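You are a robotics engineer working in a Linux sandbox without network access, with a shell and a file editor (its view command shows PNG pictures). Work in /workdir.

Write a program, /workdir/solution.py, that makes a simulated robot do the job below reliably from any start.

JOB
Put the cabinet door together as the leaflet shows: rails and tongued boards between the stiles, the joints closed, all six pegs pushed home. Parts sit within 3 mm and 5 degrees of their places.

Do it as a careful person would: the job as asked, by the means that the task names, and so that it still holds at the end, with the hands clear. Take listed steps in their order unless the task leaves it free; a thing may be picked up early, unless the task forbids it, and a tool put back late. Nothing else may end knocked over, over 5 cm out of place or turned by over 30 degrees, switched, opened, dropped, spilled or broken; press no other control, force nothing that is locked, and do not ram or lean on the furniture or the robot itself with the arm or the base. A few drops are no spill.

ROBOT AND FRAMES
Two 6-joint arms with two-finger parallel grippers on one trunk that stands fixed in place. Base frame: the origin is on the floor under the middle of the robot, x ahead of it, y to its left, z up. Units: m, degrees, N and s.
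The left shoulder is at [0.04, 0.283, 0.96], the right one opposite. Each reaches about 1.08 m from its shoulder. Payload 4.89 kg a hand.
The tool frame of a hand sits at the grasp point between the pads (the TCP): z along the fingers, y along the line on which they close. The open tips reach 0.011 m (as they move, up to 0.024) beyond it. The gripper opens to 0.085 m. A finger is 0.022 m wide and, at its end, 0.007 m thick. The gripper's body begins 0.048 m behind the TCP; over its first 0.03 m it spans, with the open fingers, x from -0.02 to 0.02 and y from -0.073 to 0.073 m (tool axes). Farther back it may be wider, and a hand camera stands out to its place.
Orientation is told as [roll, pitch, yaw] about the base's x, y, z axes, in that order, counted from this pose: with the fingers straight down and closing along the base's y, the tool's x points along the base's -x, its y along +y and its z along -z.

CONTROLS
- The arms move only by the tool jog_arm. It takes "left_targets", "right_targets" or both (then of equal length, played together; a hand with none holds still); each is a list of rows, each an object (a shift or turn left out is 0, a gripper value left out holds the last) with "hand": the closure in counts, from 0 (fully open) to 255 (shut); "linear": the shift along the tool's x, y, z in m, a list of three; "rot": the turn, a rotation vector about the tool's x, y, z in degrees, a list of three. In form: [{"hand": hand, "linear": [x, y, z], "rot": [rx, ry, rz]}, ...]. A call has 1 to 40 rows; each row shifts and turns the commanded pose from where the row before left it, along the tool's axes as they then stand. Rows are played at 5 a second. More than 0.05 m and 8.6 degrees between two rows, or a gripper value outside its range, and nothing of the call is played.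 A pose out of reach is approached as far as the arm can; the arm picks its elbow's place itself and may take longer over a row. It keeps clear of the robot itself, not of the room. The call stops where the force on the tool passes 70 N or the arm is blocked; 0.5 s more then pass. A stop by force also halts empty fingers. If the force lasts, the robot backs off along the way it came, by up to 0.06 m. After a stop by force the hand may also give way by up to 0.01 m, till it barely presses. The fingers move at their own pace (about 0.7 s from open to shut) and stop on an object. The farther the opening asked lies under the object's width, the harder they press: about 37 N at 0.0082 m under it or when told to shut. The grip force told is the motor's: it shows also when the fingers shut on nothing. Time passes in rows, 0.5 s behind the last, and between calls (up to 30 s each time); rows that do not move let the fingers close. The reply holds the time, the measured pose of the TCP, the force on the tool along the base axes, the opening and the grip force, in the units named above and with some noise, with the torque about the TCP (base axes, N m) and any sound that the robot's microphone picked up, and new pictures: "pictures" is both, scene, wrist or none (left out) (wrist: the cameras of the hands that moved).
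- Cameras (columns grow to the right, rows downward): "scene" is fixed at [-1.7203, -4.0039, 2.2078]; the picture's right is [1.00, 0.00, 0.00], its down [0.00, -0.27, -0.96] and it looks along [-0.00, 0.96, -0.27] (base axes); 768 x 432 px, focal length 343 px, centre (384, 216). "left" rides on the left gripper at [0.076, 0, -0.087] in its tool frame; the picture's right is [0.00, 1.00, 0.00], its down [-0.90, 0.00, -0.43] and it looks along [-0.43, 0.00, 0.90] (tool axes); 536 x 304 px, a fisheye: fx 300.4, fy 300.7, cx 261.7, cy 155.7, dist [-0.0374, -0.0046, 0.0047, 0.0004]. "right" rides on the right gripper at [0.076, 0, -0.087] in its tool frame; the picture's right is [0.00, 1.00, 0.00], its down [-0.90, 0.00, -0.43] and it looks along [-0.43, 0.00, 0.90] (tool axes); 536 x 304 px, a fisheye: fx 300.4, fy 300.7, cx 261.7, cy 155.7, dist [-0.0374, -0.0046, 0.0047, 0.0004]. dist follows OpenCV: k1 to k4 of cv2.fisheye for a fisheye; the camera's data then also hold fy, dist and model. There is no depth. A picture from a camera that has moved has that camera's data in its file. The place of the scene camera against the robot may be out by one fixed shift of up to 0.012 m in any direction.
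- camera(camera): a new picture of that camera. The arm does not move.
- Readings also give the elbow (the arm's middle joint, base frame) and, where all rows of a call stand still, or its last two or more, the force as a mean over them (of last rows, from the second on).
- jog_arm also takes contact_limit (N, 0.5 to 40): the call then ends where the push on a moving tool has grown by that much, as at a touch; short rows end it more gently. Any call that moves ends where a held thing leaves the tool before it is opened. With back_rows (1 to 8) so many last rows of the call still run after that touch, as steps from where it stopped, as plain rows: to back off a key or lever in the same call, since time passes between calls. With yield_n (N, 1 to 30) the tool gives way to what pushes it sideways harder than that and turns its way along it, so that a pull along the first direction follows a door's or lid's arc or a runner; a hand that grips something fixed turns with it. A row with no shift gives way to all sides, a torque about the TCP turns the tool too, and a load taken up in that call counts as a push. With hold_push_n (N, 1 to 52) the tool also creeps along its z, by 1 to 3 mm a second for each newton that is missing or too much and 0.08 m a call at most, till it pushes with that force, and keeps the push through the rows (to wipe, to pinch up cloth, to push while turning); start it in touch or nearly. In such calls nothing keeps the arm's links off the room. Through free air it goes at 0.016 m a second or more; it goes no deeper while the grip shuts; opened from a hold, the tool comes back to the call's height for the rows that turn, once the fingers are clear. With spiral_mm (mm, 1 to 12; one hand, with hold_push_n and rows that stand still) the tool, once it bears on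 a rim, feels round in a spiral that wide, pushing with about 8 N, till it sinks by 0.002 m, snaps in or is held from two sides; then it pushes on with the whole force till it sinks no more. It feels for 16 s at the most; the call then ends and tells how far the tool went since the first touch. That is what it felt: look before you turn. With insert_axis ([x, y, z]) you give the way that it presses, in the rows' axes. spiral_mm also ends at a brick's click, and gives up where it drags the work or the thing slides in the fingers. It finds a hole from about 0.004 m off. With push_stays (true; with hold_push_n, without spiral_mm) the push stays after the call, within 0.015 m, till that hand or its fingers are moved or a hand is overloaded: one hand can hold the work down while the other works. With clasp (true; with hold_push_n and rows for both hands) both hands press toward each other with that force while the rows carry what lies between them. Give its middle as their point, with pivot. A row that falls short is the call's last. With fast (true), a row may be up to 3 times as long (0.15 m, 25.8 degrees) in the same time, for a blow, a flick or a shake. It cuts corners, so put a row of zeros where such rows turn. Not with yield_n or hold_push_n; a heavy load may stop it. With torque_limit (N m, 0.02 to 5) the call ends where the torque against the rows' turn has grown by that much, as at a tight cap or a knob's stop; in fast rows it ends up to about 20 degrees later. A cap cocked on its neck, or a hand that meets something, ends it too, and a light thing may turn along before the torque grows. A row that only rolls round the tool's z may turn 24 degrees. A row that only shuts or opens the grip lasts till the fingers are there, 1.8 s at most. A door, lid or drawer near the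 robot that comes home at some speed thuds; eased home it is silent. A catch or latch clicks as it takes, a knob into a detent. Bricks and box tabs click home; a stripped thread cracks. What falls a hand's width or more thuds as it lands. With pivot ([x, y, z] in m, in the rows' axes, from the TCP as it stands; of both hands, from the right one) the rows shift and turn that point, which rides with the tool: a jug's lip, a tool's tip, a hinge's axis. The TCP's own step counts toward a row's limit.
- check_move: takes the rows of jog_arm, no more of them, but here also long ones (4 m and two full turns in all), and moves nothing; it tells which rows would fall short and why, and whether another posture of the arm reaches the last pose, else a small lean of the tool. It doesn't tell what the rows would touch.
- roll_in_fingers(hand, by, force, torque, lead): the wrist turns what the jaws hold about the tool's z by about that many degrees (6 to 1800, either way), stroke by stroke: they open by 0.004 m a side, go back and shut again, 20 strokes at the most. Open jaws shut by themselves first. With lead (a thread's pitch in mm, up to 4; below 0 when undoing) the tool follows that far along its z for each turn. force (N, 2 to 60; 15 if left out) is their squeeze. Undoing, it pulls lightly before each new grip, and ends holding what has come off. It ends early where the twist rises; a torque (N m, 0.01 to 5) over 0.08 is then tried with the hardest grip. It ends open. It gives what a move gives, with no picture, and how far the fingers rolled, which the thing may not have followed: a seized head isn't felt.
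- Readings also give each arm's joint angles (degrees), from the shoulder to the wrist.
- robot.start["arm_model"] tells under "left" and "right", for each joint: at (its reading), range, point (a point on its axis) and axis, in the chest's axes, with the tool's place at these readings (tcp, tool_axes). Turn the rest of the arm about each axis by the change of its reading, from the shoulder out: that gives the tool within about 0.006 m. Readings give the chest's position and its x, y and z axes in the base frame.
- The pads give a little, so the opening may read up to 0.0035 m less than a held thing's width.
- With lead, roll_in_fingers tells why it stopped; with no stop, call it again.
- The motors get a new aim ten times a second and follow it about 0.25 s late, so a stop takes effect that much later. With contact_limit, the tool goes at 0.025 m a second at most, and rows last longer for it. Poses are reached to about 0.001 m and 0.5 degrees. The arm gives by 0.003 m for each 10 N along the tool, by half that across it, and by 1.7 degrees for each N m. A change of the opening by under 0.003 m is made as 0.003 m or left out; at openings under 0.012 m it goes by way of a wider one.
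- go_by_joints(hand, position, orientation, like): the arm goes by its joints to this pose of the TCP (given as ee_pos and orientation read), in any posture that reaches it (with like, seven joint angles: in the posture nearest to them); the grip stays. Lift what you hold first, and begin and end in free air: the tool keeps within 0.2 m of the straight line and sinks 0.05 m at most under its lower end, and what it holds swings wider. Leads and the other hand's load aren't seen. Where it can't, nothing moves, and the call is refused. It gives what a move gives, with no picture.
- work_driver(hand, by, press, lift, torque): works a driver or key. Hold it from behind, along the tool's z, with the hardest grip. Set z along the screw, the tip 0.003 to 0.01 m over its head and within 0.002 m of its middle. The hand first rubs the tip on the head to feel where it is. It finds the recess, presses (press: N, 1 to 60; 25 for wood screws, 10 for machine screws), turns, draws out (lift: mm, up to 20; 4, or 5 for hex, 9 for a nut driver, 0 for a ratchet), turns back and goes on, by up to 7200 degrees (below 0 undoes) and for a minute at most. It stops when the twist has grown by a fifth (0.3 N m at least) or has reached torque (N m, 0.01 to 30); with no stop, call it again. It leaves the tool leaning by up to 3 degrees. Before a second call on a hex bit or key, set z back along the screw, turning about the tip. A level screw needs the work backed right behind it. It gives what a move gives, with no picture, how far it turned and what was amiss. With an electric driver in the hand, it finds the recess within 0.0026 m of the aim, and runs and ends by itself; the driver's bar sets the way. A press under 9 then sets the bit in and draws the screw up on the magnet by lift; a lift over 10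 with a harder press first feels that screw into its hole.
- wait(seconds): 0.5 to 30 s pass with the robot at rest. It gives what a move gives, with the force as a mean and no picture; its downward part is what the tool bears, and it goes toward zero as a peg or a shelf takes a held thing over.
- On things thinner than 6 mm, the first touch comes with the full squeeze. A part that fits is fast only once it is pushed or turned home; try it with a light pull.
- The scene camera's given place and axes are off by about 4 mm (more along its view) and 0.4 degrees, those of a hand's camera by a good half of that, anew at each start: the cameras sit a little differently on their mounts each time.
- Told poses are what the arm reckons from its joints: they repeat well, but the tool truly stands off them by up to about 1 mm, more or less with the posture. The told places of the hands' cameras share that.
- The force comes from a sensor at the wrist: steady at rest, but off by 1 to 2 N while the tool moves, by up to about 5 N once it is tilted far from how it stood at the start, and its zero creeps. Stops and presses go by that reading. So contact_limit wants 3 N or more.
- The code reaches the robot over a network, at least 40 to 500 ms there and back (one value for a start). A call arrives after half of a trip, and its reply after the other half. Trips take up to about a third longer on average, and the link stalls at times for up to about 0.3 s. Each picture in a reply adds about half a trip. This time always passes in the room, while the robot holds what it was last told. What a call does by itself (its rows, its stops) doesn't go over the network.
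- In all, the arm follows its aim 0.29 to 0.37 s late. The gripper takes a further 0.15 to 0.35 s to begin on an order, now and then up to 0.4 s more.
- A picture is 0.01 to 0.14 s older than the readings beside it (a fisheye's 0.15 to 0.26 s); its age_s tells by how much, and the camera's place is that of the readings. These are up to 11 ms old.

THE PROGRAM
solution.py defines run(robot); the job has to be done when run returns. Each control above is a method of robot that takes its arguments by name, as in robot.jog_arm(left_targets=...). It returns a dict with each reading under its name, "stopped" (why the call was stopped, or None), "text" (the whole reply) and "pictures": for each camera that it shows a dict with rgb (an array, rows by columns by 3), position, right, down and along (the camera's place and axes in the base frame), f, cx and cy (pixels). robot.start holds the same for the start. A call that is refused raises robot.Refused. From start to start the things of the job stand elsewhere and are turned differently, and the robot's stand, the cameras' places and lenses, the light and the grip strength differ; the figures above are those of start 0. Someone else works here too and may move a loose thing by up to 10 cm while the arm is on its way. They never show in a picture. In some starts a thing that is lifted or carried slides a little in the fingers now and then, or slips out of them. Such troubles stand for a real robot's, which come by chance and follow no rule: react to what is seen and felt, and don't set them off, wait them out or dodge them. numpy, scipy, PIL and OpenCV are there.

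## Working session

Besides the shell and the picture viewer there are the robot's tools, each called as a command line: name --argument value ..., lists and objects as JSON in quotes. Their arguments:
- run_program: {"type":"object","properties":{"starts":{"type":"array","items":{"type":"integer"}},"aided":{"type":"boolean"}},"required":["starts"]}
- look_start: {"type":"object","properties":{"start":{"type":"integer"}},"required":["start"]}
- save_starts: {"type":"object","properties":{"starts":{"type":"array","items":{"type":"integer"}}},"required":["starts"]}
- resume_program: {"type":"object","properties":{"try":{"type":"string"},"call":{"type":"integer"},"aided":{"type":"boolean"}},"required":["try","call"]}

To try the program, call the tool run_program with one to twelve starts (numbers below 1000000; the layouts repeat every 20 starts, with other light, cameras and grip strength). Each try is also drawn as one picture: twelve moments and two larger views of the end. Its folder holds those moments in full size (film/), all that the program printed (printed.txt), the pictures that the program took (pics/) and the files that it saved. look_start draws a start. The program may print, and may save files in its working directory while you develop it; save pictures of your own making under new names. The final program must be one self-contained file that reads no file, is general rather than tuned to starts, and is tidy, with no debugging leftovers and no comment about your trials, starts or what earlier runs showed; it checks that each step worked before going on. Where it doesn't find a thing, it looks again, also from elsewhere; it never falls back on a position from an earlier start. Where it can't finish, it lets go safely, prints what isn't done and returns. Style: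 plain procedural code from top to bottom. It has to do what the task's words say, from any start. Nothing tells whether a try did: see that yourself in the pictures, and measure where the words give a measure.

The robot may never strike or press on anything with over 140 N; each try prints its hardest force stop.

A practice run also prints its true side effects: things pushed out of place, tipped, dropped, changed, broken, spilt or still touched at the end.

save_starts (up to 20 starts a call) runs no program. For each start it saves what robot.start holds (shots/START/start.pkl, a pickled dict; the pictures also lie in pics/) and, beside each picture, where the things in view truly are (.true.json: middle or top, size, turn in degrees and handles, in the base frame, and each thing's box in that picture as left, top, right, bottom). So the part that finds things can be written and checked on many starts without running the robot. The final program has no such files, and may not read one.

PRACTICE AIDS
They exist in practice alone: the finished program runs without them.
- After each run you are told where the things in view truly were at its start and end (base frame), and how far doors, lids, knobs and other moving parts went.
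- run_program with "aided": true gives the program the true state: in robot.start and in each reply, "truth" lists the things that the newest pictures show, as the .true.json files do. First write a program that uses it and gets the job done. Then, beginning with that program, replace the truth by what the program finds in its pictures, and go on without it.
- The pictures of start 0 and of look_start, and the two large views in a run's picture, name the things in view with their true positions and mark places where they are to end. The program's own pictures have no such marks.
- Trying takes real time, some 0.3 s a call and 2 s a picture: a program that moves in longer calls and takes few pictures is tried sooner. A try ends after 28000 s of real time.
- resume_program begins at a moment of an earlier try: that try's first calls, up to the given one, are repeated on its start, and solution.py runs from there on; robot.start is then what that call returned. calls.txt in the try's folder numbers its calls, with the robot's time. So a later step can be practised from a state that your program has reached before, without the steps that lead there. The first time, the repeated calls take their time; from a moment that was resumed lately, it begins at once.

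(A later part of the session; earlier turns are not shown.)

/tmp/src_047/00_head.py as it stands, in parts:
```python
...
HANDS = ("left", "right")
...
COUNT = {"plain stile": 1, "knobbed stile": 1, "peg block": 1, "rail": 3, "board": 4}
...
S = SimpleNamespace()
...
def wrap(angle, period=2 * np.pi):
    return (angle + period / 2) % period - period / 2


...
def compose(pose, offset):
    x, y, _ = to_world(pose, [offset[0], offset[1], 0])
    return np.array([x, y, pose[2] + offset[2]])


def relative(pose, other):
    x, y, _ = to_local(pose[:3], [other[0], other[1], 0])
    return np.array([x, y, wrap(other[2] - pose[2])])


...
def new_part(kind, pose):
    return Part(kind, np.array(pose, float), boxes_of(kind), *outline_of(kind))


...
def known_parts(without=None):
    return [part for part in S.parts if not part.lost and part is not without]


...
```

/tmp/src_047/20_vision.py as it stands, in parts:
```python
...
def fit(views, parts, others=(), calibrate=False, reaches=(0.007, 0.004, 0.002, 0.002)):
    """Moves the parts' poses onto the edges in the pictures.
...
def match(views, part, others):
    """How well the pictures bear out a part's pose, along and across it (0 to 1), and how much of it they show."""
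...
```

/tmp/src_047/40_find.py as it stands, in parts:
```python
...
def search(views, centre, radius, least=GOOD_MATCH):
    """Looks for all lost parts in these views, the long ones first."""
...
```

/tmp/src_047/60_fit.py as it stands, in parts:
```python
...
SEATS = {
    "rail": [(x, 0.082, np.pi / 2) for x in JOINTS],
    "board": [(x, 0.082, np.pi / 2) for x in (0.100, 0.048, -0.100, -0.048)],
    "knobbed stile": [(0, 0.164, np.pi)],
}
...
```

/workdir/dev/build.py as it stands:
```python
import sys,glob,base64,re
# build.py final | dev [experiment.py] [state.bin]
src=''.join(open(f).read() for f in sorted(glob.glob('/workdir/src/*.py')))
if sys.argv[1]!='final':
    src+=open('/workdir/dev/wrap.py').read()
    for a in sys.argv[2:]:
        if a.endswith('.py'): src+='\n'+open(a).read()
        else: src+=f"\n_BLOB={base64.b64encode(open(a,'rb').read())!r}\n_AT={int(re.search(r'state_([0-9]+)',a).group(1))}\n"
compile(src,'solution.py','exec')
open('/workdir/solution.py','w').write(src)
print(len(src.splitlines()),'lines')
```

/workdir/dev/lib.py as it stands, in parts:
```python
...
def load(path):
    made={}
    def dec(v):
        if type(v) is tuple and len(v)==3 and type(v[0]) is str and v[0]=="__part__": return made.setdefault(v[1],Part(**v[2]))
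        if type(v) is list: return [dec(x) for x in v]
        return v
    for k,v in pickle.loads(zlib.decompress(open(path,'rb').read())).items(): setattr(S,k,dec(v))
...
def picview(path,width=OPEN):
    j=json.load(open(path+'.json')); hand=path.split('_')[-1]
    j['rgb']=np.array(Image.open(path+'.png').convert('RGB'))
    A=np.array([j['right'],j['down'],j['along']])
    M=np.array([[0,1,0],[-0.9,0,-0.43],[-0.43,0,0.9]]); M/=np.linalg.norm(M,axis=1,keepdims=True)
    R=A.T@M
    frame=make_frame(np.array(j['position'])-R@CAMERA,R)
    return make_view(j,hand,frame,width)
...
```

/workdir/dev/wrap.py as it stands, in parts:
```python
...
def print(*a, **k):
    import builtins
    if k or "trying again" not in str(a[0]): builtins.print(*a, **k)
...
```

View /workdir/runs/047_start202/film.png

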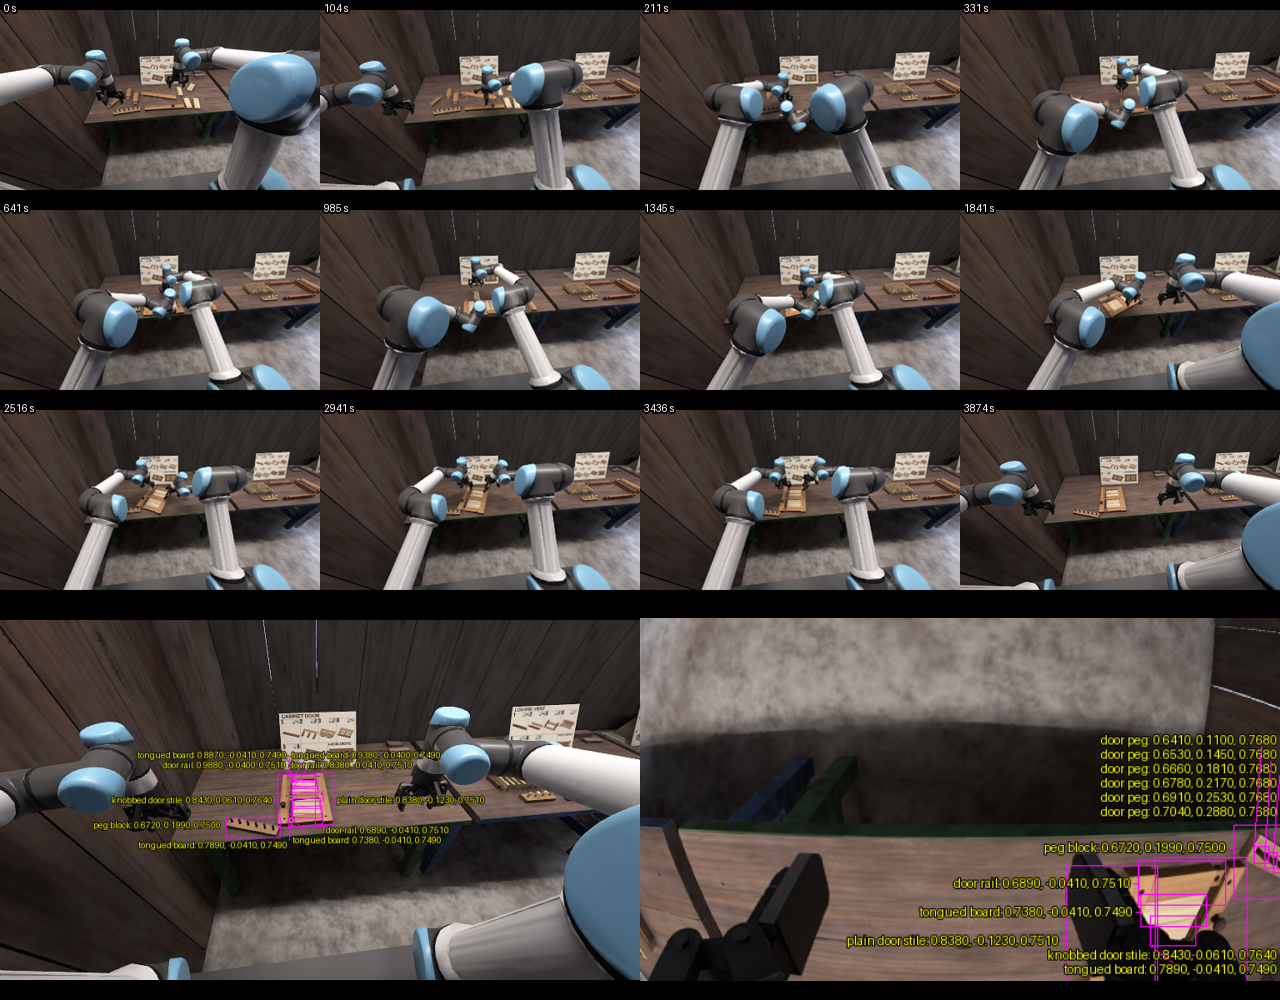

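```bash
cd /workdir && ls runs/047_start202 && ls runs/047_start202/pics | head -30 && ls runs/047_start202/pics | wc -l && head -60 runs/047_start202/calls.txt | cut -c1-160; cat dev/wrap.py; cat dev/lib.py dev/at.py
```

```text
calls.txt
film
film.png
pics
printed.txt
solution.py
000_left.json
000_left.png
000_right.json
000_right.png
000_scene.json
000_scene.png
004_left.json
004_left.png
006_left.json
006_left.png
009_left.json
009_left.png
011_left.json
011_left.png
015_right.json
015_right.png
018_right.json
018_right.png
020_right.json
020_right.png
023_right.json
023_right.png
026_right.json
026_right.png
028_right.json
028_right.png
031_right.json
031_right.png
035_left.json
035_left.png
538
1 2.4 s jog_arm
2 5.3 s jog_arm
3 5.5 s camera
4 8.2 s jog_arm
5 8.4 s camera
6 19.3 s jog_arm
7 19.5 s camera
8 22.1 s jog_arm
9 22.4 s camera
10 26.2 s jog_arm
11 29.3 s jog_arm
12 29.6 s camera
13 32.2 s jog_arm
14 32.5 s camera
15 35.1 s jog_arm
16 35.4 s camera
17 37.8 s jog_arm
18 38.0 s camera
19 56.4 s jog_arm
20 56.6 s camera
21 60.8 s jog_arm
22 61.1 s camera
23 65.3 s jog_arm
24 65.5 s camera
25 69.5 s jog_arm
26 73.8 s jog_arm
27 74.0 s camera
28 78.2 s jog_arm
29 78.5 s camera
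30 82.7 s jog_arm
31 83.0 s camera
32 87.4 s jog_arm
33 91.1 s jog_arm
34 96.5 s jog_arm
35 97.8 s jog_arm
36 103.9 s jog_arm
37 104.1 s camera
38 105.8 s jog_arm
39 109.9 s jog_arm
40 112.2 s jog_arm
41 112.4 s camera
42 117.9 s jog_arm
43 120.6 s jog_arm
44 122.0 s jog_arm
45 123.7 s jog_arm
46 125.2 s jog_arm
47 125.4 s camera
48 129.6 s jog_arm
49 129.9 s camera
50 131.5 s jog_arm
51 135.4 s jog_arm
52 137.7 s jog_arm
53 137.9 s camera
54 145.1 s jog_arm
55 147.8 s jog_arm
56 149.5 s jog_arm
57 151.2 s jog_arm
58 152.9 s jog_arm
59 153.2 s camera
60 157.3 s jog_arm


# ======== dev wrapper ========
import pickle as _pk, traceback as _tb, sys as _sys, time as _time, zlib as _z, base64 as _b64
np.set_printoptions(precision=4, suppress=True, linewidth=220)
_LOG = open("log.txt", "w")
_N = [0]
def _log(*a):
    print(*a, file=_LOG); _LOG.flush()
def _stack():
    f, names = _sys._getframe(2), []
    while f:
        if f.f_code.co_filename == _stack.__code__.co_filename and not f.f_code.co_name.startswith(("_", "<")) and f.f_code.co_name not in ("run", "move", "go", "call"):
            names.append(f.f_code.co_name)
        f = f.f_back
    return ">".join(names[::-1][-4:])
_KIND = {'plain door stile':'plain stile','knobbed door stile':'knobbed stile','door rail':'rail','tongued board':'board','peg block':'peg block'}
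_TRUTH = []
def _things(r):
    t = r.get("truth")
    return (t["things"] if isinstance(t, dict) else t) or []
def _terr(part):
    c = [t for t in _TRUTH if _KIND.get(t["name"]) == part.kind]
    if not c: return None
    t = min(c, key=lambda t: np.linalg.norm(part.pose[:2] - t["centre"][:2]))
    yaw = np.radians(t["yaw"] + {'plain stile':180,'rail':90,'board':90}.get(part.kind, 0))
    e = relative([*t["centre"][:2], yaw], part.pose)
    return "(%.1f %.1f %.1f)" % (e[0]*1000, e[1]*1000, np.degrees(wrap(e[2], 2*np.pi if "stile" in part.kind else np.pi)))
class _Proxy:
    def __init__(s, r): s.r = r; s.start = r.start; s.Refused = r.Refused
    def __getattr__(s, name):
        def call(**k):
            _N[0] += 1
            opts = {a: b for a, b in k.items() if not a.endswith("_targets")}
            try:
                r = getattr(s.r, name)(**k)
            except s.r.Refused as e:
                _log(_N[0], _stack(), name, "REFUSED", e); raise
            if name == "camera":
                _TRUTH[:] = _things(r)
                _log(_N[0], _stack(), "camera", k["camera"])
                return r
            hs = [a[:-8] for a in k if a.endswith("_targets")] or [k.get("hand", "left")]
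            notes = [l[:230] for l in r["text"].split("\n") if l.strip() and not l.startswith(("time", "left_", "right_", "chest", "right joints", "left joints", "head"))]
            h = hs[0]; o = OTHER[h]
            if h + "_ee_pos" in r:
                _log(_N[0], f"t={r['time']:.0f}", _stack(), h[0].upper(), len(k.get(h + "_targets", [])), opts or "", r[h + "_ee_pos"], r[h + "_orientation"], "F", r[h + "_contact_force"], "w", r[h + "_gripper_width"], ("g%.0f" % r[h + "_gripper_force"]) if abs(r[h + "_gripper_force"]) > 1 else "",
                     ("oF", r[o + "_contact_force"], r[o + "_ee_pos"][2]) if np.linalg.norm(r[o + "_contact_force"]) > 4 else "", notes or "")
            else:
                _log(_N[0], _stack(), name, notes)
            return r
        return call
_match0 = match
def match(views, part, others):
    out = _match0(views, part, others)
    if _sys._getframe(1).f_code.co_name not in ("search", "relocate", "fit_fallen") or out[0] > 0.75:
        _log("     match", _sys._getframe(1).f_code.co_name, part.kind, np.round([part.pose[0], part.pose[1], np.degrees(wrap(part.pose[2]))], 4).tolist(), "%.2f %.2f" % out, _terr(part) or "")
    return out
_init0 = Trouble.__init__
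def _tinit(s, *a):
    _log("  !! TROUBLE", _stack(), *a); _init0(s, *a)
Trouble.__init__ = _tinit
def _save(name):
    d = {k: v for k, v in vars(S).items() if k not in ("robot",)}
    d["reading"] = {k: v for k, v in S.reading.items() if k not in ("pictures", "truth")}
    ids = {}
    def enc(v):
        if isinstance(v, Part): return ("__part__", ids.setdefault(id(v), len(ids)), dict(vars(v)))
        if type(v) is list: return [enc(x) for x in v]
        return v
    open(f"state_{_N[0]:04d}_{name}.bin", "wb").write(_z.compress(_pk.dumps({k: enc(v) for k, v in d.items()})))
    _log("== saved", name, _N[0])
def _load(robot, blob, n):
    made = {}
    def dec(v):
        if type(v) is tuple and len(v) == 3 and type(v[0]) is str and v[0] == "__part__": return made.setdefault(v[1], Part(**v[2]))
        if type(v) is list: return [dec(x) for x in v]
        return v
    for k, v in _pk.loads(_z.decompress(_b64.b64decode(blob))).items(): setattr(S, k, dec(v))
    S.robot = robot; _N[0] = n; S.backing = getattr(S, 'backing', None); S.slots = getattr(S, 'slots', list(SLOTS))
    for p in S.parts:
        if p is not S.door: p.boxes = boxes_of(p.kind); p.points, p.normals = outline_of(p.kind)
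_run0 = run
def run(robot):
    t = _time.time()
    if "_BLOB" in globals(): _resume()
    try:
        (_main if "_main" in globals() else _run0)(_Proxy(robot))
    except Exception:
        _log(_tb.format_exc()); print(_tb.format_exc()[-200:])
    print("calls", _N[0], "real", round(_time.time() - t))
_se0 = seat_error
def seat_error(part, seat):
    e = _se0(part, seat)
    if _sys._getframe(1).f_code.co_name == "fit_part": _log("     seat_error", _sys._getframe(1).f_code.co_name, part.kind, seat[0], "side %.1f out %.1f turn %.2f" % (e[0]*1000, e[1]*1000, np.degrees(e[2])))
    return e
_rel0 = relocate
def relocate(views, part, poses):
    _rel0(views, part, poses)
    sh = _match0(views, part, known_parts())[0]
    if sh <= 0.75: _log("     relocate weak", part.kind, "%.2f" % sh, _terr(part) or "")
    if part is S.door and len(parts_of("rail")) == 0 and not part.lost:
        st = new_part("plain stile", part.pose); rails = [new_part("rail", compose(st.pose, s)) for s in SEATS["rail"]]
        fit(views, [st], rails); o = []
        for r, s in zip(rails, SEATS["rail"]):
            fit(views, [r], [st] + parts_of("knobbed stile"), reaches=(0.004, 0.003, 0.002, 0.002)); e = relative(part.pose, r.pose) - s
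            o.append("%.1f/%.1f" % ((e[0] - 0.076 * e[2]) * 1000, e[1] * 1000))
        _log("     tenons", *o, "door", np.round(relative(S.site, part.pose) * [1000, 1000, 57.3], 1))
_carry0 = carry
def carry(part, plan):
    _carry0(part, plan)
    e = relative(plan.goal, part.pose) * [1000, 1000, 57.3]
    if np.abs(e).max() > 2: _log("     LAID OFF", part.kind, np.round(e, 1))
_grip0 = grip
def grip(part, plan, alone=True):
    _grip0(part, plan, alone); g = S.held[plan.hand].grasp
    d = np.linalg.inv(plan.grasp) @ g
    _log("     grip", part.kind, plan.hand, "in tool mm", np.round(d[:3, 3] * 1000, 1), "deg", np.round(Rotation.from_matrix(d[:3, :3]).as_rotvec(degrees=True), 2))
    return g
_att0 = attempt
def attempt(step, *details):
    if _N[0] > _SAVED[0] and not any(S.held.values()): _save(step.__name__ + "_" + (str(details[0]).split()[0].strip("(,") if details else "")); _SAVED[0] = _N[0]
    return _att0(step, *details)
_SAVED = [0]
_pp0 = press_peg
def press_peg(hole, f):
    d = _pp0(hole, f); _log("     peg depth %.1f" % (d * 1000), "shift", S.peg_shift * 1000); return d
_pr0 = probe
def probe(hand, frame):
    d = _pr0(hand, frame); _log("     probe %.1f" % (d * 1000)); return d
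def print(*a, **k):
    import builtins
    if k or "trying again" not in str(a[0]): builtins.print(*a, **k)
def _resume():
    _b, _s, _c = begin, survey, choose_site
    def b(robot): _load(robot, _BLOB, _AT); S.holes = getattr(S, "holes", list(PEG_HOLES)); S.peg_shift = getattr(S, "peg_shift", None); S.peg = getattr(S, "peg", None); _SAVED[0] = _AT
    globals().update(begin=b, survey=lambda: None, choose_site=lambda: None)
    if len(_pk.loads(_z.decompress(_b64.b64decode(_BLOB)))["steps"]) < 8: globals().update(lay_stile=lambda: None)
_lp0 = likely_pegs
def likely_pegs(centre, radius, height):
    o = _lp0(centre, radius, height); out = o[0]
    _log("     PEG", radius, "%.2f" % out[0], out[1].round(3), [(t["centre"], t["tilt"]) for t in _TRUTH if t["name"] == "door peg" and np.linalg.norm(out[1][:3] - t["centre"]) < 0.02], "next %.2f" % max([l for l, p in o if np.linalg.norm((p - out[1])[:3]) > 0.03] + [0]))
    return o
_pi0 = pinch
def pinch(plan):
    _log("     PEG plan", S.peg.kind, plan.hand, tool_numbers(plan.hand, part_frame(S.peg.pose) @ plan.grasp)[3:] // DEGREE, "->", tool_numbers(plan.hand, part_frame(plan.goal) @ plan.grasp)[3:] // DEGREE, plan.goal[:2])
    _pi0(plan)
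def _drop(hand, frames, k):
    rows, aim = [], S.aim[hand]
    c = int(np.interp(opening(hand) + 0.014, OPENINGS, CLOSURES))
    for i, frame in enumerate(frames[:k + 2]):
        step, aim = np.linalg.inv(aim) @ frame, frame
        rows.append({"linear": step[:3, 3].round(7).tolist(), "rot": Rotation.from_matrix(step[:3, :3]).as_rotvec(degrees=True).round(5).tolist(), **({"hand": c} if i >= k - 2 else {})})
    S.reading = S.robot.jog_arm(**{hand + "_targets": rows}); reset_aim(hand); S.scene = S.aim[hand][:3, 3] * [1, 1, 0] + S.bench * UP
    opened = S.held[hand]; set_fingers(hand, opening(hand)); set_fingers(hand, SHUT)
    if holds(hand): _log("DROP still held")
    _log("DROP", opened.part.kind, frames[min(k, len(frames) - 1)][:3, 3])
    raise Trouble("dropped")
_ff0 = fit_fallen
def fit_fallen(views, part):
    _save("fallen_%d" % S.parts.index(part)); t = _time.process_time(); o = _ff0(views, part)
    c = [t for t in _TRUTH if _KIND.get(t["name"]) == part.kind]
    _log("     PROP", part.kind, None if o is None else (o * [1, 1, 57.3, 1000, 57.3, 57.3][:len(o)]).round(3), "%.2f" % (0 if o is None else _match0(views, replace(part, pose=o), [])[0]),
         [(t["centre"], t["yaw"], t["tilt"]) for t in c if np.linalg.norm(part.pose[:2] - t["centre"][:2]) < 0.15], "cpu %.0f" % (_time.process_time() - t))
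    return o
import glob,sys,pickle,time,zlib
import numpy as np
src=''.join(open(f).read() for f in sorted(glob.glob('/workdir/src/*.py')))
exec(compile(src,'all','exec'),globals())
np.set_printoptions(precision=4,suppress=True,linewidth=200)
def load(path):
    made={}
    def dec(v):
        if type(v) is tuple and len(v)==3 and type(v[0]) is str and v[0]=="__part__": return made.setdefault(v[1],Part(**v[2]))
        if type(v) is list: return [dec(x) for x in v]
        return v
    for k,v in pickle.loads(zlib.decompress(open(path,'rb').read())).items(): setattr(S,k,dec(v))
def draw(view,parts,sc=2,reach=0.002):
    im=cv2.resize(view.rgb.astype(np.uint8)[...,::-1].copy(),None,fx=sc,fy=sc,interpolation=cv2.INTER_CUBIC)
    cs,_=cv2.findContours(cv2.resize(1-view.clear,None,fx=sc,fy=sc),cv2.RETR_LIST,cv2.CHAIN_APPROX_NONE); cv2.drawContours(im,cs,-1,(255,128,0),1)
    for p in parts:
        pts,nr=visible_outline(view,p,parts)
        off,sl,f=find_edges(view,pts,nr,reach)
        for q,o,ff in zip(project(view,pts),off,f):
            cv2.circle(im,tuple(np.round((q+0.5)*sc-0.5).astype(int).tolist()),1,(0,255,0) if ff and abs(o)<1 else (0,0,255),-1)
    return im[::-1,::-1].copy()
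def topview(views=None,half=0.65,step=0.0025):
    grid=plane_grid(S.middle,half,step,0)
    im=np.full(grid.shape,90,np.uint8) if views is None else np.clip(np.exp(np.nan_to_num(mosaic(views,grid)))-10,0,255).astype(np.uint8)[...,::-1].copy()
    h=height_map(S.parts)[map_cells(grid)]
    for m,c in ((h==255,(0,0,255)),((h>0)&(h<255),(0,255,0)),(S.off_bench[map_cells(grid)]==0,(255,255,0))):
        cs,_=cv2.findContours(m.astype(np.uint8),cv2.RETR_LIST,cv2.CHAIN_APPROX_NONE); cv2.drawContours(im,cs,-1,c,1)
    return im.transpose(1,0,2)[::-1,::-1].copy()
import json
from PIL import Image
def picview(path,width=OPEN):
    j=json.load(open(path+'.json')); hand=path.split('_')[-1]
    j['rgb']=np.array(Image.open(path+'.png').convert('RGB'))
    A=np.array([j['right'],j['down'],j['along']])
    M=np.array([[0,1,0],[-0.9,0,-0.43],[-0.43,0,0.9]]); M/=np.linalg.norm(M,axis=1,keepdims=True)
    R=A.T@M
    frame=make_frame(np.array(j['position'])-R@CAMERA,R)
    return make_view(j,hand,frame,width)
import re
def cams(run):
    """[(call, stack, path)]"""
    fs=sorted(glob.glob(run+'/pics/*[ft|ht]t.png'),key=lambda f:int(f.split('/')[-1].split('_')[0])); fs=[f for f in fs if f.endswith(('left.png','right.png'))]
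    ls=[l.split() for l in open(run+'/log.txt') if ' camera ' in l]
    return [(int(l[0]),l[1],f[:-4]) for l,f in zip(ls,fs[len(fs)-len(ls):])]
def rect(v,pose,x0,x1,y0,y1,step,z):
    xs=np.arange(x0,x1,step); ys=np.arange(y1,y0,-step)
    g=to_world(pose,np.stack(np.broadcast_arrays(xs[None],ys[:,None],z),-1))
    u,w=np.moveaxis(project(v,g).astype(np.float32),-1,0)
    return cv2.remap(v.rgb[...,::-1].copy(),u,w,cv2.INTER_CUBIC).clip(0,255).astype(np.uint8)
# helpers: picture + logged pose for a match line
exec(open('/workdir/dev/lib.py').read())
import os
def state_before(run,n):
    if not [f for f in glob.glob(run+"/state_*.bin") if int(re.search(r"state_(\d+)",f).group(1))<=n]: return load(glob.glob({"038":"runs/027_start1/state_0533*","040":"runs/035_start128/state_0545*"}[run[5:8]])[0]) or "state_0"
    fs=[f for f in sorted(glob.glob(run+'/state_*.bin')) if int(re.search(r'state_(\d+)',f).group(1))<=n]
    load(fs[-1]); return fs[-1]
def calls_matching(run,pat):
    out=[];n=0
    for l in open(run+'/log.txt'):
        m=re.match(r'(\d+) ',l)
        if m:n=int(m.group(1))
        if re.search(pat,l): out.append((n,l.strip()))
    return out
def pic_at(run,n,width=OPEN):
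    c=[c for c in cams(run) if c[0]<=n][-1]; return picview(c[2],width)
def pose_of(line):
    m=re.search(r'\[([-\d.]+), ([-\d.]+), ([-\d.]+)\]',line); x,y,a=map(float,m.groups()); return np.array([x,y,np.radians(a)])
def grid_im(ims,cols):
    ims=list(ims)
    while len(ims)%cols: ims.append(np.zeros_like(ims[0]))
    return np.vstack([np.hstack(ims[i:i+cols]) for i in range(0,len(ims),cols)])
```

```bash
cd /workdir && cat > dev/sheet.py <<'E'
import sys,glob,cv2,numpy as np,json
run,a,b=sys.argv[1],int(sys.argv[2]),int(sys.argv[3]); step=int(sys.argv[4]) if len(sys.argv)>4 else 1
fs=sorted([f for f in glob.glob(f'/workdir/runs/{run}/pics/*.png') if not f.endswith('scene.png') and not f.split('/')[-1].startswith('000')],key=lambda f:int(f.split('/')[-1].split('_')[0]))
calls=[l.split() for l in open(f'/workdir/runs/{run}/calls.txt') if 'camera' in l]
print(len(fs),len(calls))
ims=[]
for f,c in list(zip(fs,calls)):
    if a<=int(c[0])<=b:
        im=cv2.resize(cv2.imread(f)[::-1,::-1],(357,202),interpolation=cv2.INTER_AREA).copy()
        cv2.putText(im,f"{c[0]} {c[1]}s {f.split('/')[-1][:-4]}",(4,14),0,0.45,(0,255,0),1); ims.append(im)
ims=ims[::step]
while len(ims)%4: ims.append(np.zeros_like(ims[0]))
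cv2.imwrite('/tmp/sheet.png',np.vstack([np.hstack(ims[i:i+4]) for i in range(0,len(ims),4)])); print(len(ims))
E
awk '$2>880 && $2<1500 && /camera/' runs/047_start202/calls.txt | awk '{printf "%s:%s ",$1,$2}'; python3 dev/sheet.py 047_start202 430 640
```

```text
401:881.8 407:894.0 409:896.5 416:911.5 420:919.8 446:972.8 453:988.2 457:996.6 475:1034.2 477:1036.9 493:1075.4 495:1079.8 499:1087.8 505:1100.7 507:1105.2 514:1122.4 518:1130.5 539:1182.3 546:1200.8 550:1209.0 562:1238.5 564:1243.1 568:1251.1 574:1262.3 576:1267.0 583:1285.3 587:1293.7 596:1315.1 603:1332.4 607:1340.9 626:1391.3 633:1410.2 640:1429.6 642:1432.2 649:1450.5 653:1458.6 663:1483.3 266 266
28
```

View /tmp/sheet.png

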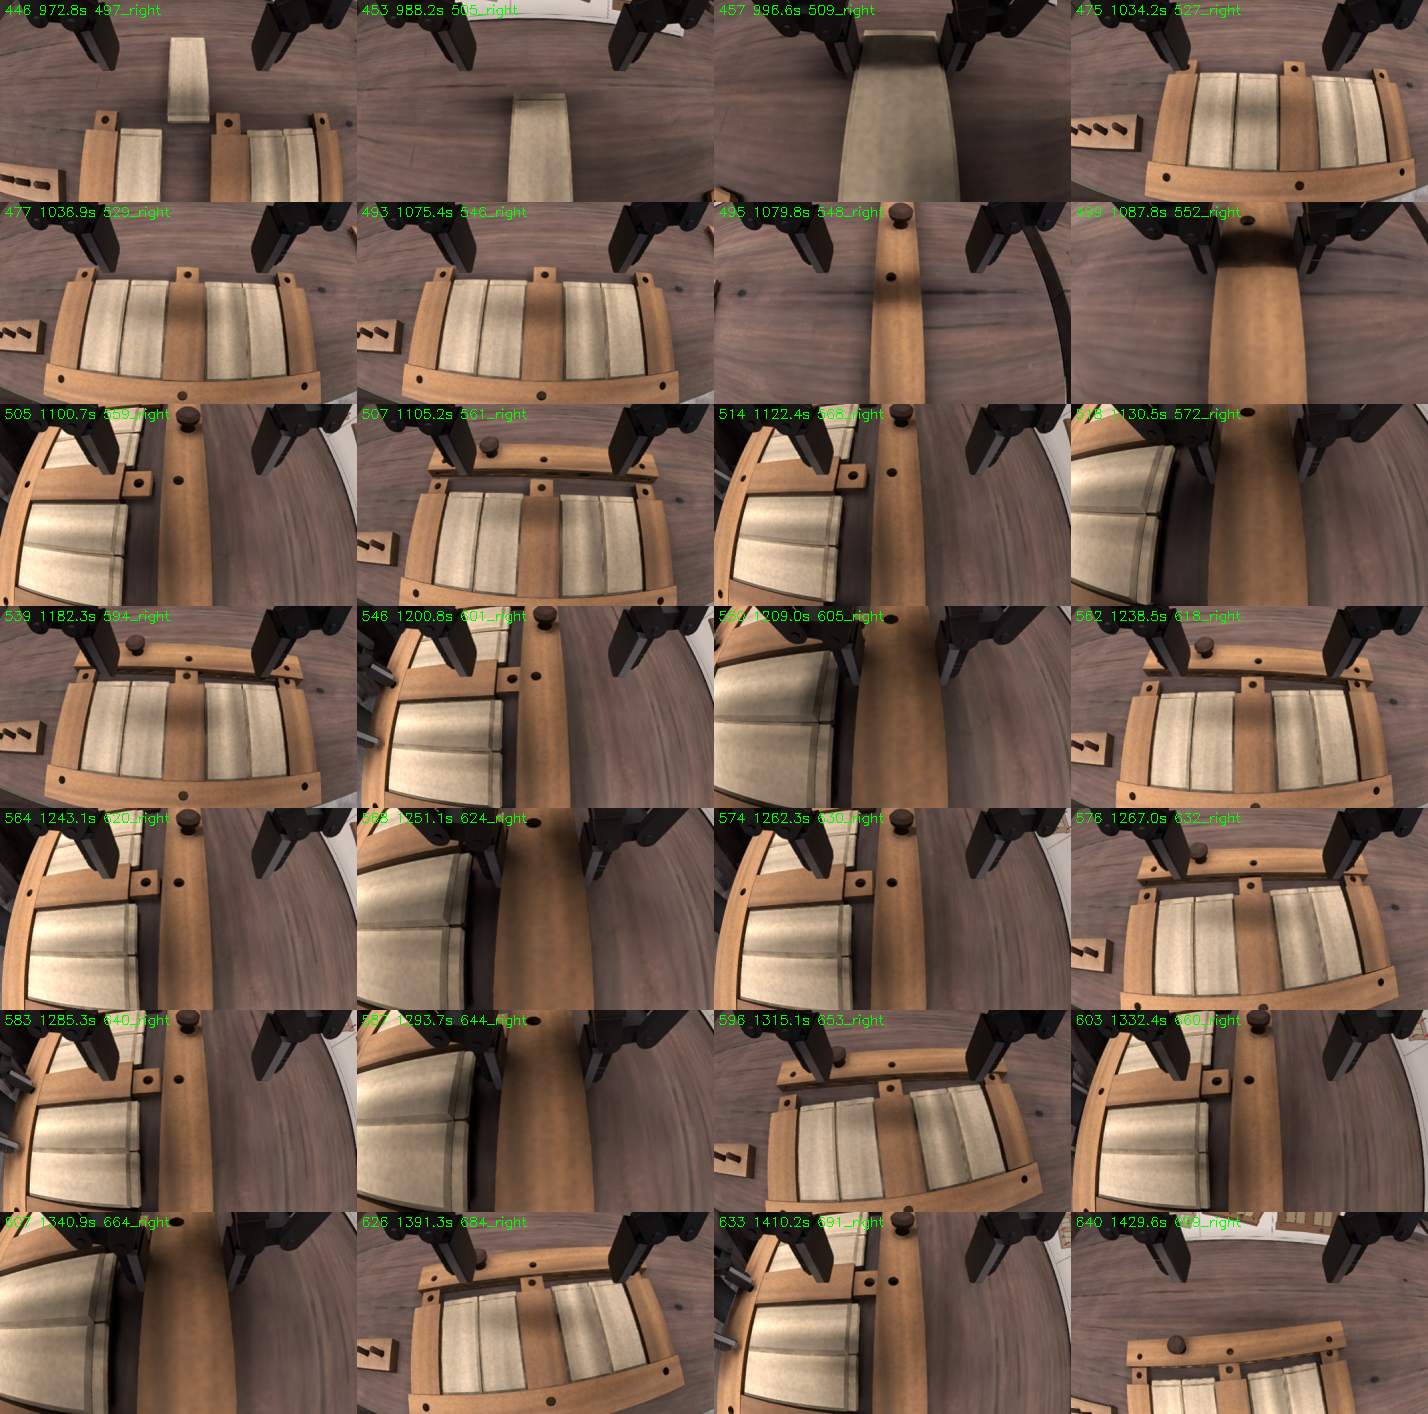

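```bash
cd /workdir && python3 - <<'E'
import cv2,numpy as np
ims=[cv2.resize(cv2.imread(f'runs/047_start202/pics/{n}_right.png')[::-1,::-1][40:200,40:520],None,fx=3,fy=3,interpolation=cv2.INTER_CUBIC) for n in (546,561,594)]
cv2.imwrite('/tmp/a.png',np.vstack(ims))
E
sed -n '476,545p' runs/047_start202/calls.txt | awk '{printf "%s:%s:%s ",$1,$2,substr($4,1,1)}'
```

```text
476:1036.7:j 477:1036.9:c 478:1039.2:j 479:1043.5:j 480:1044.6:j 481:1048.5:j 482:1049.9:j 483:1051.0:j 484:1055.1:j 485:1057.6:j 486:1060.2:j 487:1062.2:j 488:1064.6:j 489:1066.5:j 490:1069.0:j 491:1073.0:j 492:1075.1:j 493:1075.4:c 494:1079.5:j 495:1079.8:c 496:1081.3:j 497:1085.2:j 498:1087.5:j 499:1087.8:c 500:1093.0:j 501:1095.7:j 502:1097.1:j 503:1098.9:j 504:1100.4:j 505:1100.7:c 506:1104.9:j 507:1105.2:c 508:1109.6:j 509:1114.1:j 510:1115.2:j 511:1119.2:j 512:1120.5:j 513:1122.1:j 514:1122.4:c 515:1124.0:j 516:1128.1:j 517:1130.2:j 518:1130.5:c 519:1133.3:j 520:1134.8:j 521:1136.4:j 522:1139.1:j 523:1143.4:j 524:1147.5:j 525:1151.8:j 526:1152.8:j 527:1156.9:j 528:1158.3:j 529:1159.4:j 530:1163.2:j 531:1165.2:j 532:1167.6:j 533:1168.9:j 534:1171.4:j 535:1173.2:j 536:1175.8:j 537:1179.8:j 538:1182.1:j 539:1182.3:c 540:1186.7:j 541:1191.2:j 542:1192.3:j 543:1196.4:j 544:1198.8:j 545:1200.5:j 
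```

View /tmp/a.png

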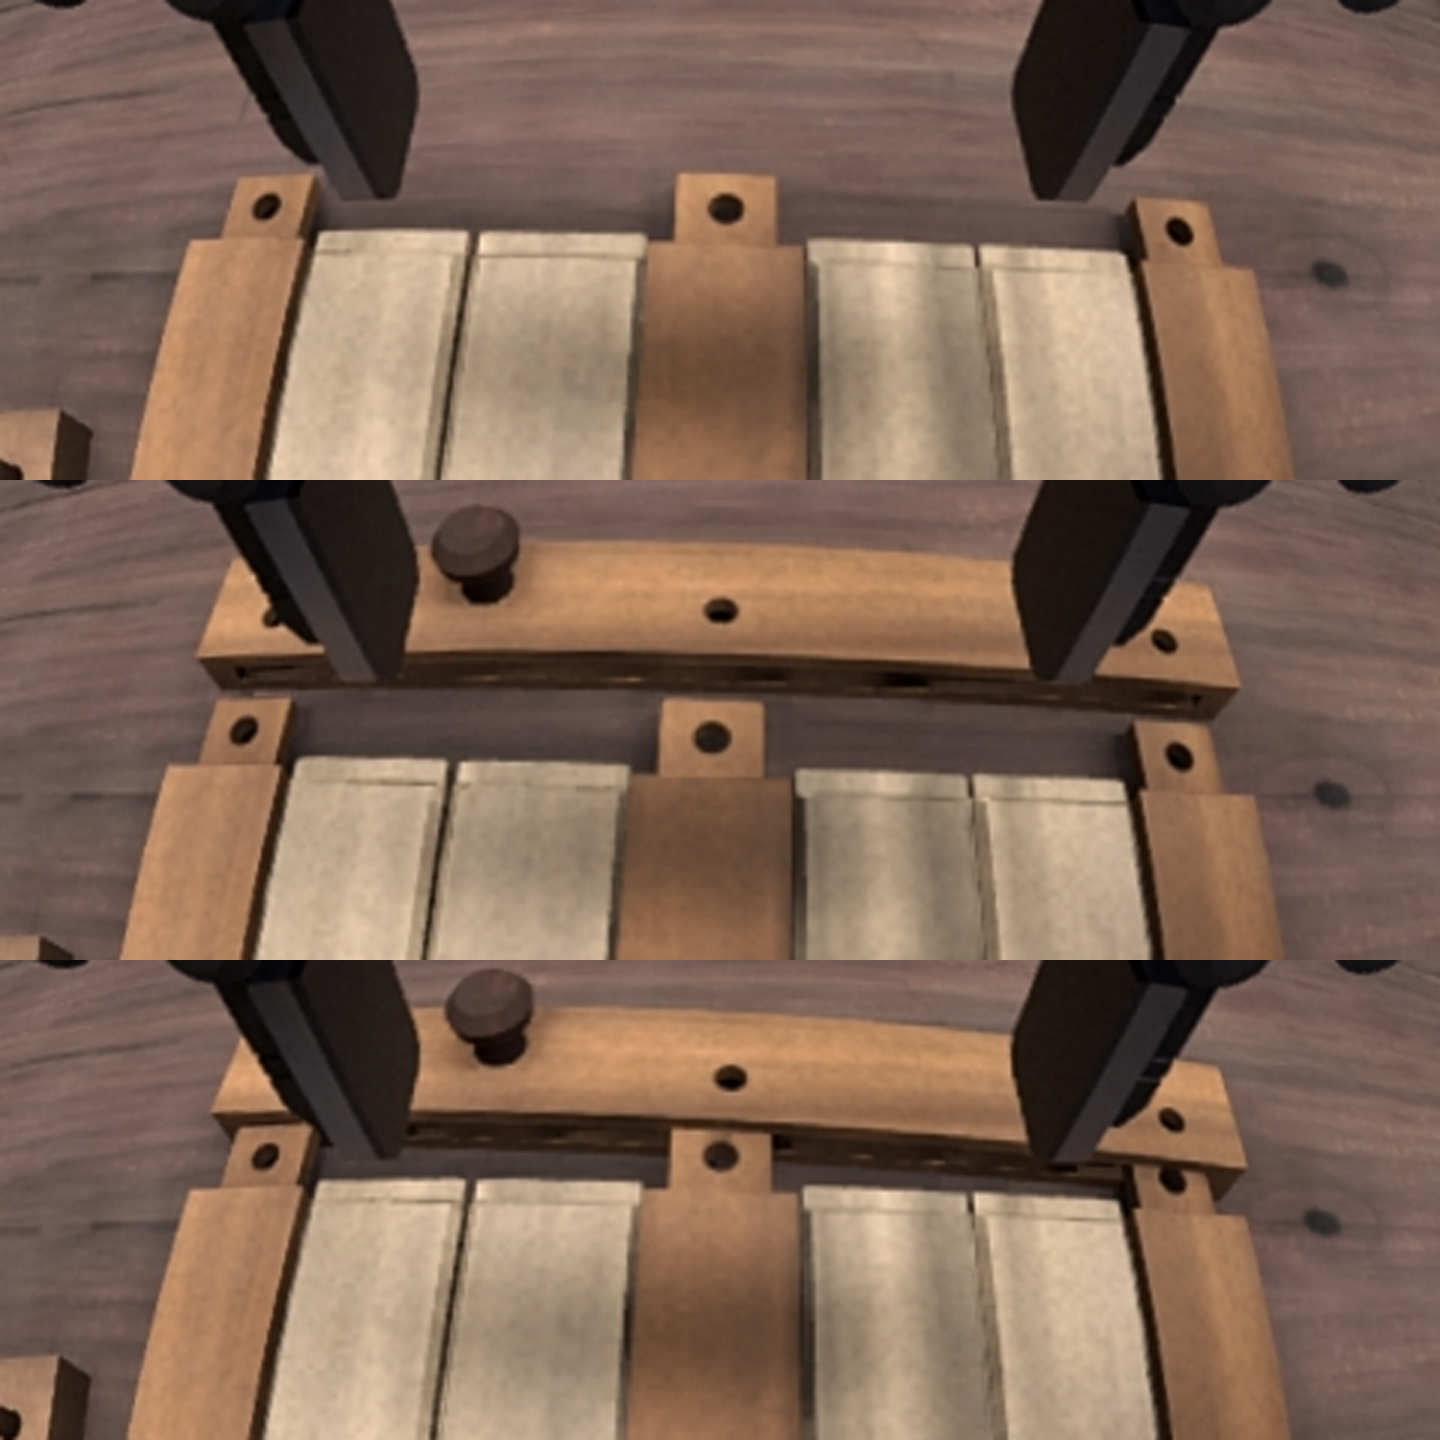

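```bash
cd /workdir && cat > /tmp/m202.py <<'E'
exec(open('/workdir/dev/lib.py').read())
run='/workdir/runs/047_start202'
fs=sorted([f[:-4] for f in glob.glob(run+'/pics/*.png') if not f.endswith('scene.png') and not f.split('/')[-1].startswith('000')],key=lambda f:int(f.split('/')[-1].split('_')[0]))
calls=[int(l.split()[0]) for l in open(run+'/calls.txt') if 'camera' in l]
P=dict(zip(calls,fs))
S.bench=0.74; S.mount={h:np.zeros(6) for h in HANDS}
S.parts=[new_part(k,(0,0,0)) for k in COUNT for _ in range(COUNT[k])]
for p in S.parts:p.lost=True
S.door=S.parts[0]
views=[picview(P[c]) for c in calls if c<=31]
mid=np.array([0.82,-0.1,0.74])
search(views[:8],mid,0.65,least=0.1)
fit(views[:8],known_parts(),calibrate=True,reaches=(0.007,0.005,0.004,0.003,0.002))
fit(views,known_parts(),calibrate=True,reaches=(0.004,0.003,0.002,0.002))
print(S.mount,[(p.kind,p.pose) for p in known_parts()])
pickle.dump((S.mount,P),open('/tmp/m202.pk','wb'))
E
python3 /tmp/m202.py
cat > /tmp/m202b.py <<'E'
exec(open('/workdir/dev/lib.py').read())
S.mount,P=pickle.load(open('/tmp/m202.pk','rb')); S.bench=0.74
S.parts=[new_part('plain stile',(0,0,0))]; S.door=S.parts[0]; S.door.lost=True
v=[picview(P[477])]
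search(v,np.array([0.65,-0.1,0.74]),0.15,least=0.1) 
pose=np.array([0.655,-0.11,-np.pi/2])
best=None
for y in np.arange(-0.16,-0.06,0.007):
  for x in np.arange(0.64,0.68,0.007):
    st=new_part('plain stile',(x,y,-np.pi/2)); rails=[new_part('rail',compose(st.pose,s)) for s in SEATS['rail']]; S.parts=[st]+rails
    fit(v,[st],rails); m=match(v,st,rails)[0]
    if best is None or m>best[0]: best=(m,st.pose)
print(best); pose=best[1]
for c in (475,477,493,507,539,562,576,596,626):
    v=[picview(P[c])]
    st=new_part('plain stile',pose); rails=[new_part('rail',compose(st.pose,s)) for s in SEATS['rail']]
    for _ in range(3):
        rails=[new_part('rail',compose(st.pose,s)) for s in SEATS['rail']]; fit(v,[st],rails)
    pose=st.pose; ks=[]
    o=''
    if c>500:
        b=None
        for out in (0.02,0.027,0.034,0.04):
            k=new_part('knobbed stile',compose(pose,(0,0.164+out,np.pi))); fit(v,[k],rails+[st]); m=match(v,k,rails+[st])[0]
            if b is None or m>b[0]: b=(m,k)
        ks=[b[1]]; e=relative(pose,b[1].pose)-SEATS['knobbed stile'][0]; o='stile side %.1f out %.1f turn %.2f (%.2f)'%(e[0]*1e3,e[1]*1e3,np.degrees(wrap(e[2])),b[0])
    fit(v,rails,[st]+ks,reaches=(0.005,0.004,0.003,0.002))
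    es=[relative(pose,r.pose)-s for r,s in zip(rails,SEATS['rail'])]
    print(c,pose*[1,1,57.3],['%.1f/%.1f/%.2f'%((e[0]-0.076*e[2])*1e3,e[1]*1e3,np.degrees(e[2])) for e in es],o)
E
python3 /tmp/m202b.py; python3 dev/build.py dev
```

```text
{'left': array([-0.    , -0.0006,  0.0066, -0.006 ,  0.0005,  0.0015]), 'right': array([ 0.002 ,  0.0014,  0.0025, -0.0039,  0.0022,  0.0004])} [('plain stile', array([ 0.8732, -0.0952,  1.2607])), ('knobbed stile', array([ 0.7041, -0.1351,  4.6784])), ('peg block', array([0.7001, 0.196 , 1.6742])), ('rail', array([0.9433, 0.1998, 3.1234])), ('rail', array([0.8369, 0.3173, 2.5371])), ('rail', array([ 0.8679,  0.1262, -0.0155])), ('board', array([ 0.9773, -0.4675,  2.5081])), ('board', array([ 0.9223, -0.3253,  3.0856])), ('board', array([ 0.7281, -0.4406,  2.9431])), ('board', array([ 0.7409, -0.3586, -0.0229]))]
(np.float64(1.0), array([ 0.6484, -0.1194, -1.6004]))
475 [  0.6485  -0.1198 -91.6222] ['-1.2/0.3/0.42', '2.1/0.2/-0.75', '0.7/-0.0/-0.25'] 
477 [  0.6484  -0.1194 -91.7026] ['-0.9/0.1/0.27', '2.0/0.1/-0.76', '0.5/-0.1/-0.22'] 
493 [  0.6475  -0.1213 -91.7702] ['-0.6/0.1/0.19', '0.1/-0.1/-0.00', '0.6/0.0/-0.26'] 
507 [  0.6475  -0.1215 -91.7584] ['-0.6/-0.0/0.19', '0.2/0.0/-0.08', '0.7/0.3/-0.29'] stile side 2.0 out 40.9 turn -0.11 (1.00)
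539 [  0.6471  -0.1221 -91.7557] ['-1.0/0.1/0.33', '0.1/0.1/-0.09', '0.6/0.2/-0.20'] stile side 2.8 out 24.8 turn -1.95 (1.00)
562 [  0.6535  -0.1252 -88.6331] ['-0.9/-0.2/0.31', '0.4/-0.0/-0.14', '5.0/0.8/-1.91'] stile side 9.0 out 33.8 turn -4.63 (1.00)
576 [  0.6616  -0.1332 -84.4045] ['-0.0/0.2/-0.00', '0.4/0.1/-0.05', '3.8/0.8/-1.40'] stile side 7.6 out 32.1 turn -3.95 (1.00)
596 [  0.6681  -0.1377 -81.4555] ['-0.0/0.3/-0.01', '0.6/0.2/-0.10', '3.3/0.9/-1.20'] stile side 7.3 out 33.6 turn -4.28 (1.00)
626 [  0.6668  -0.1388 -81.5238] ['-0.6/0.3/0.22', '0.0/0.0/0.06', '2.4/-0.0/-0.89'] stile side 5.0 out 24.9 turn -1.97 (1.00)
2182 lines
```

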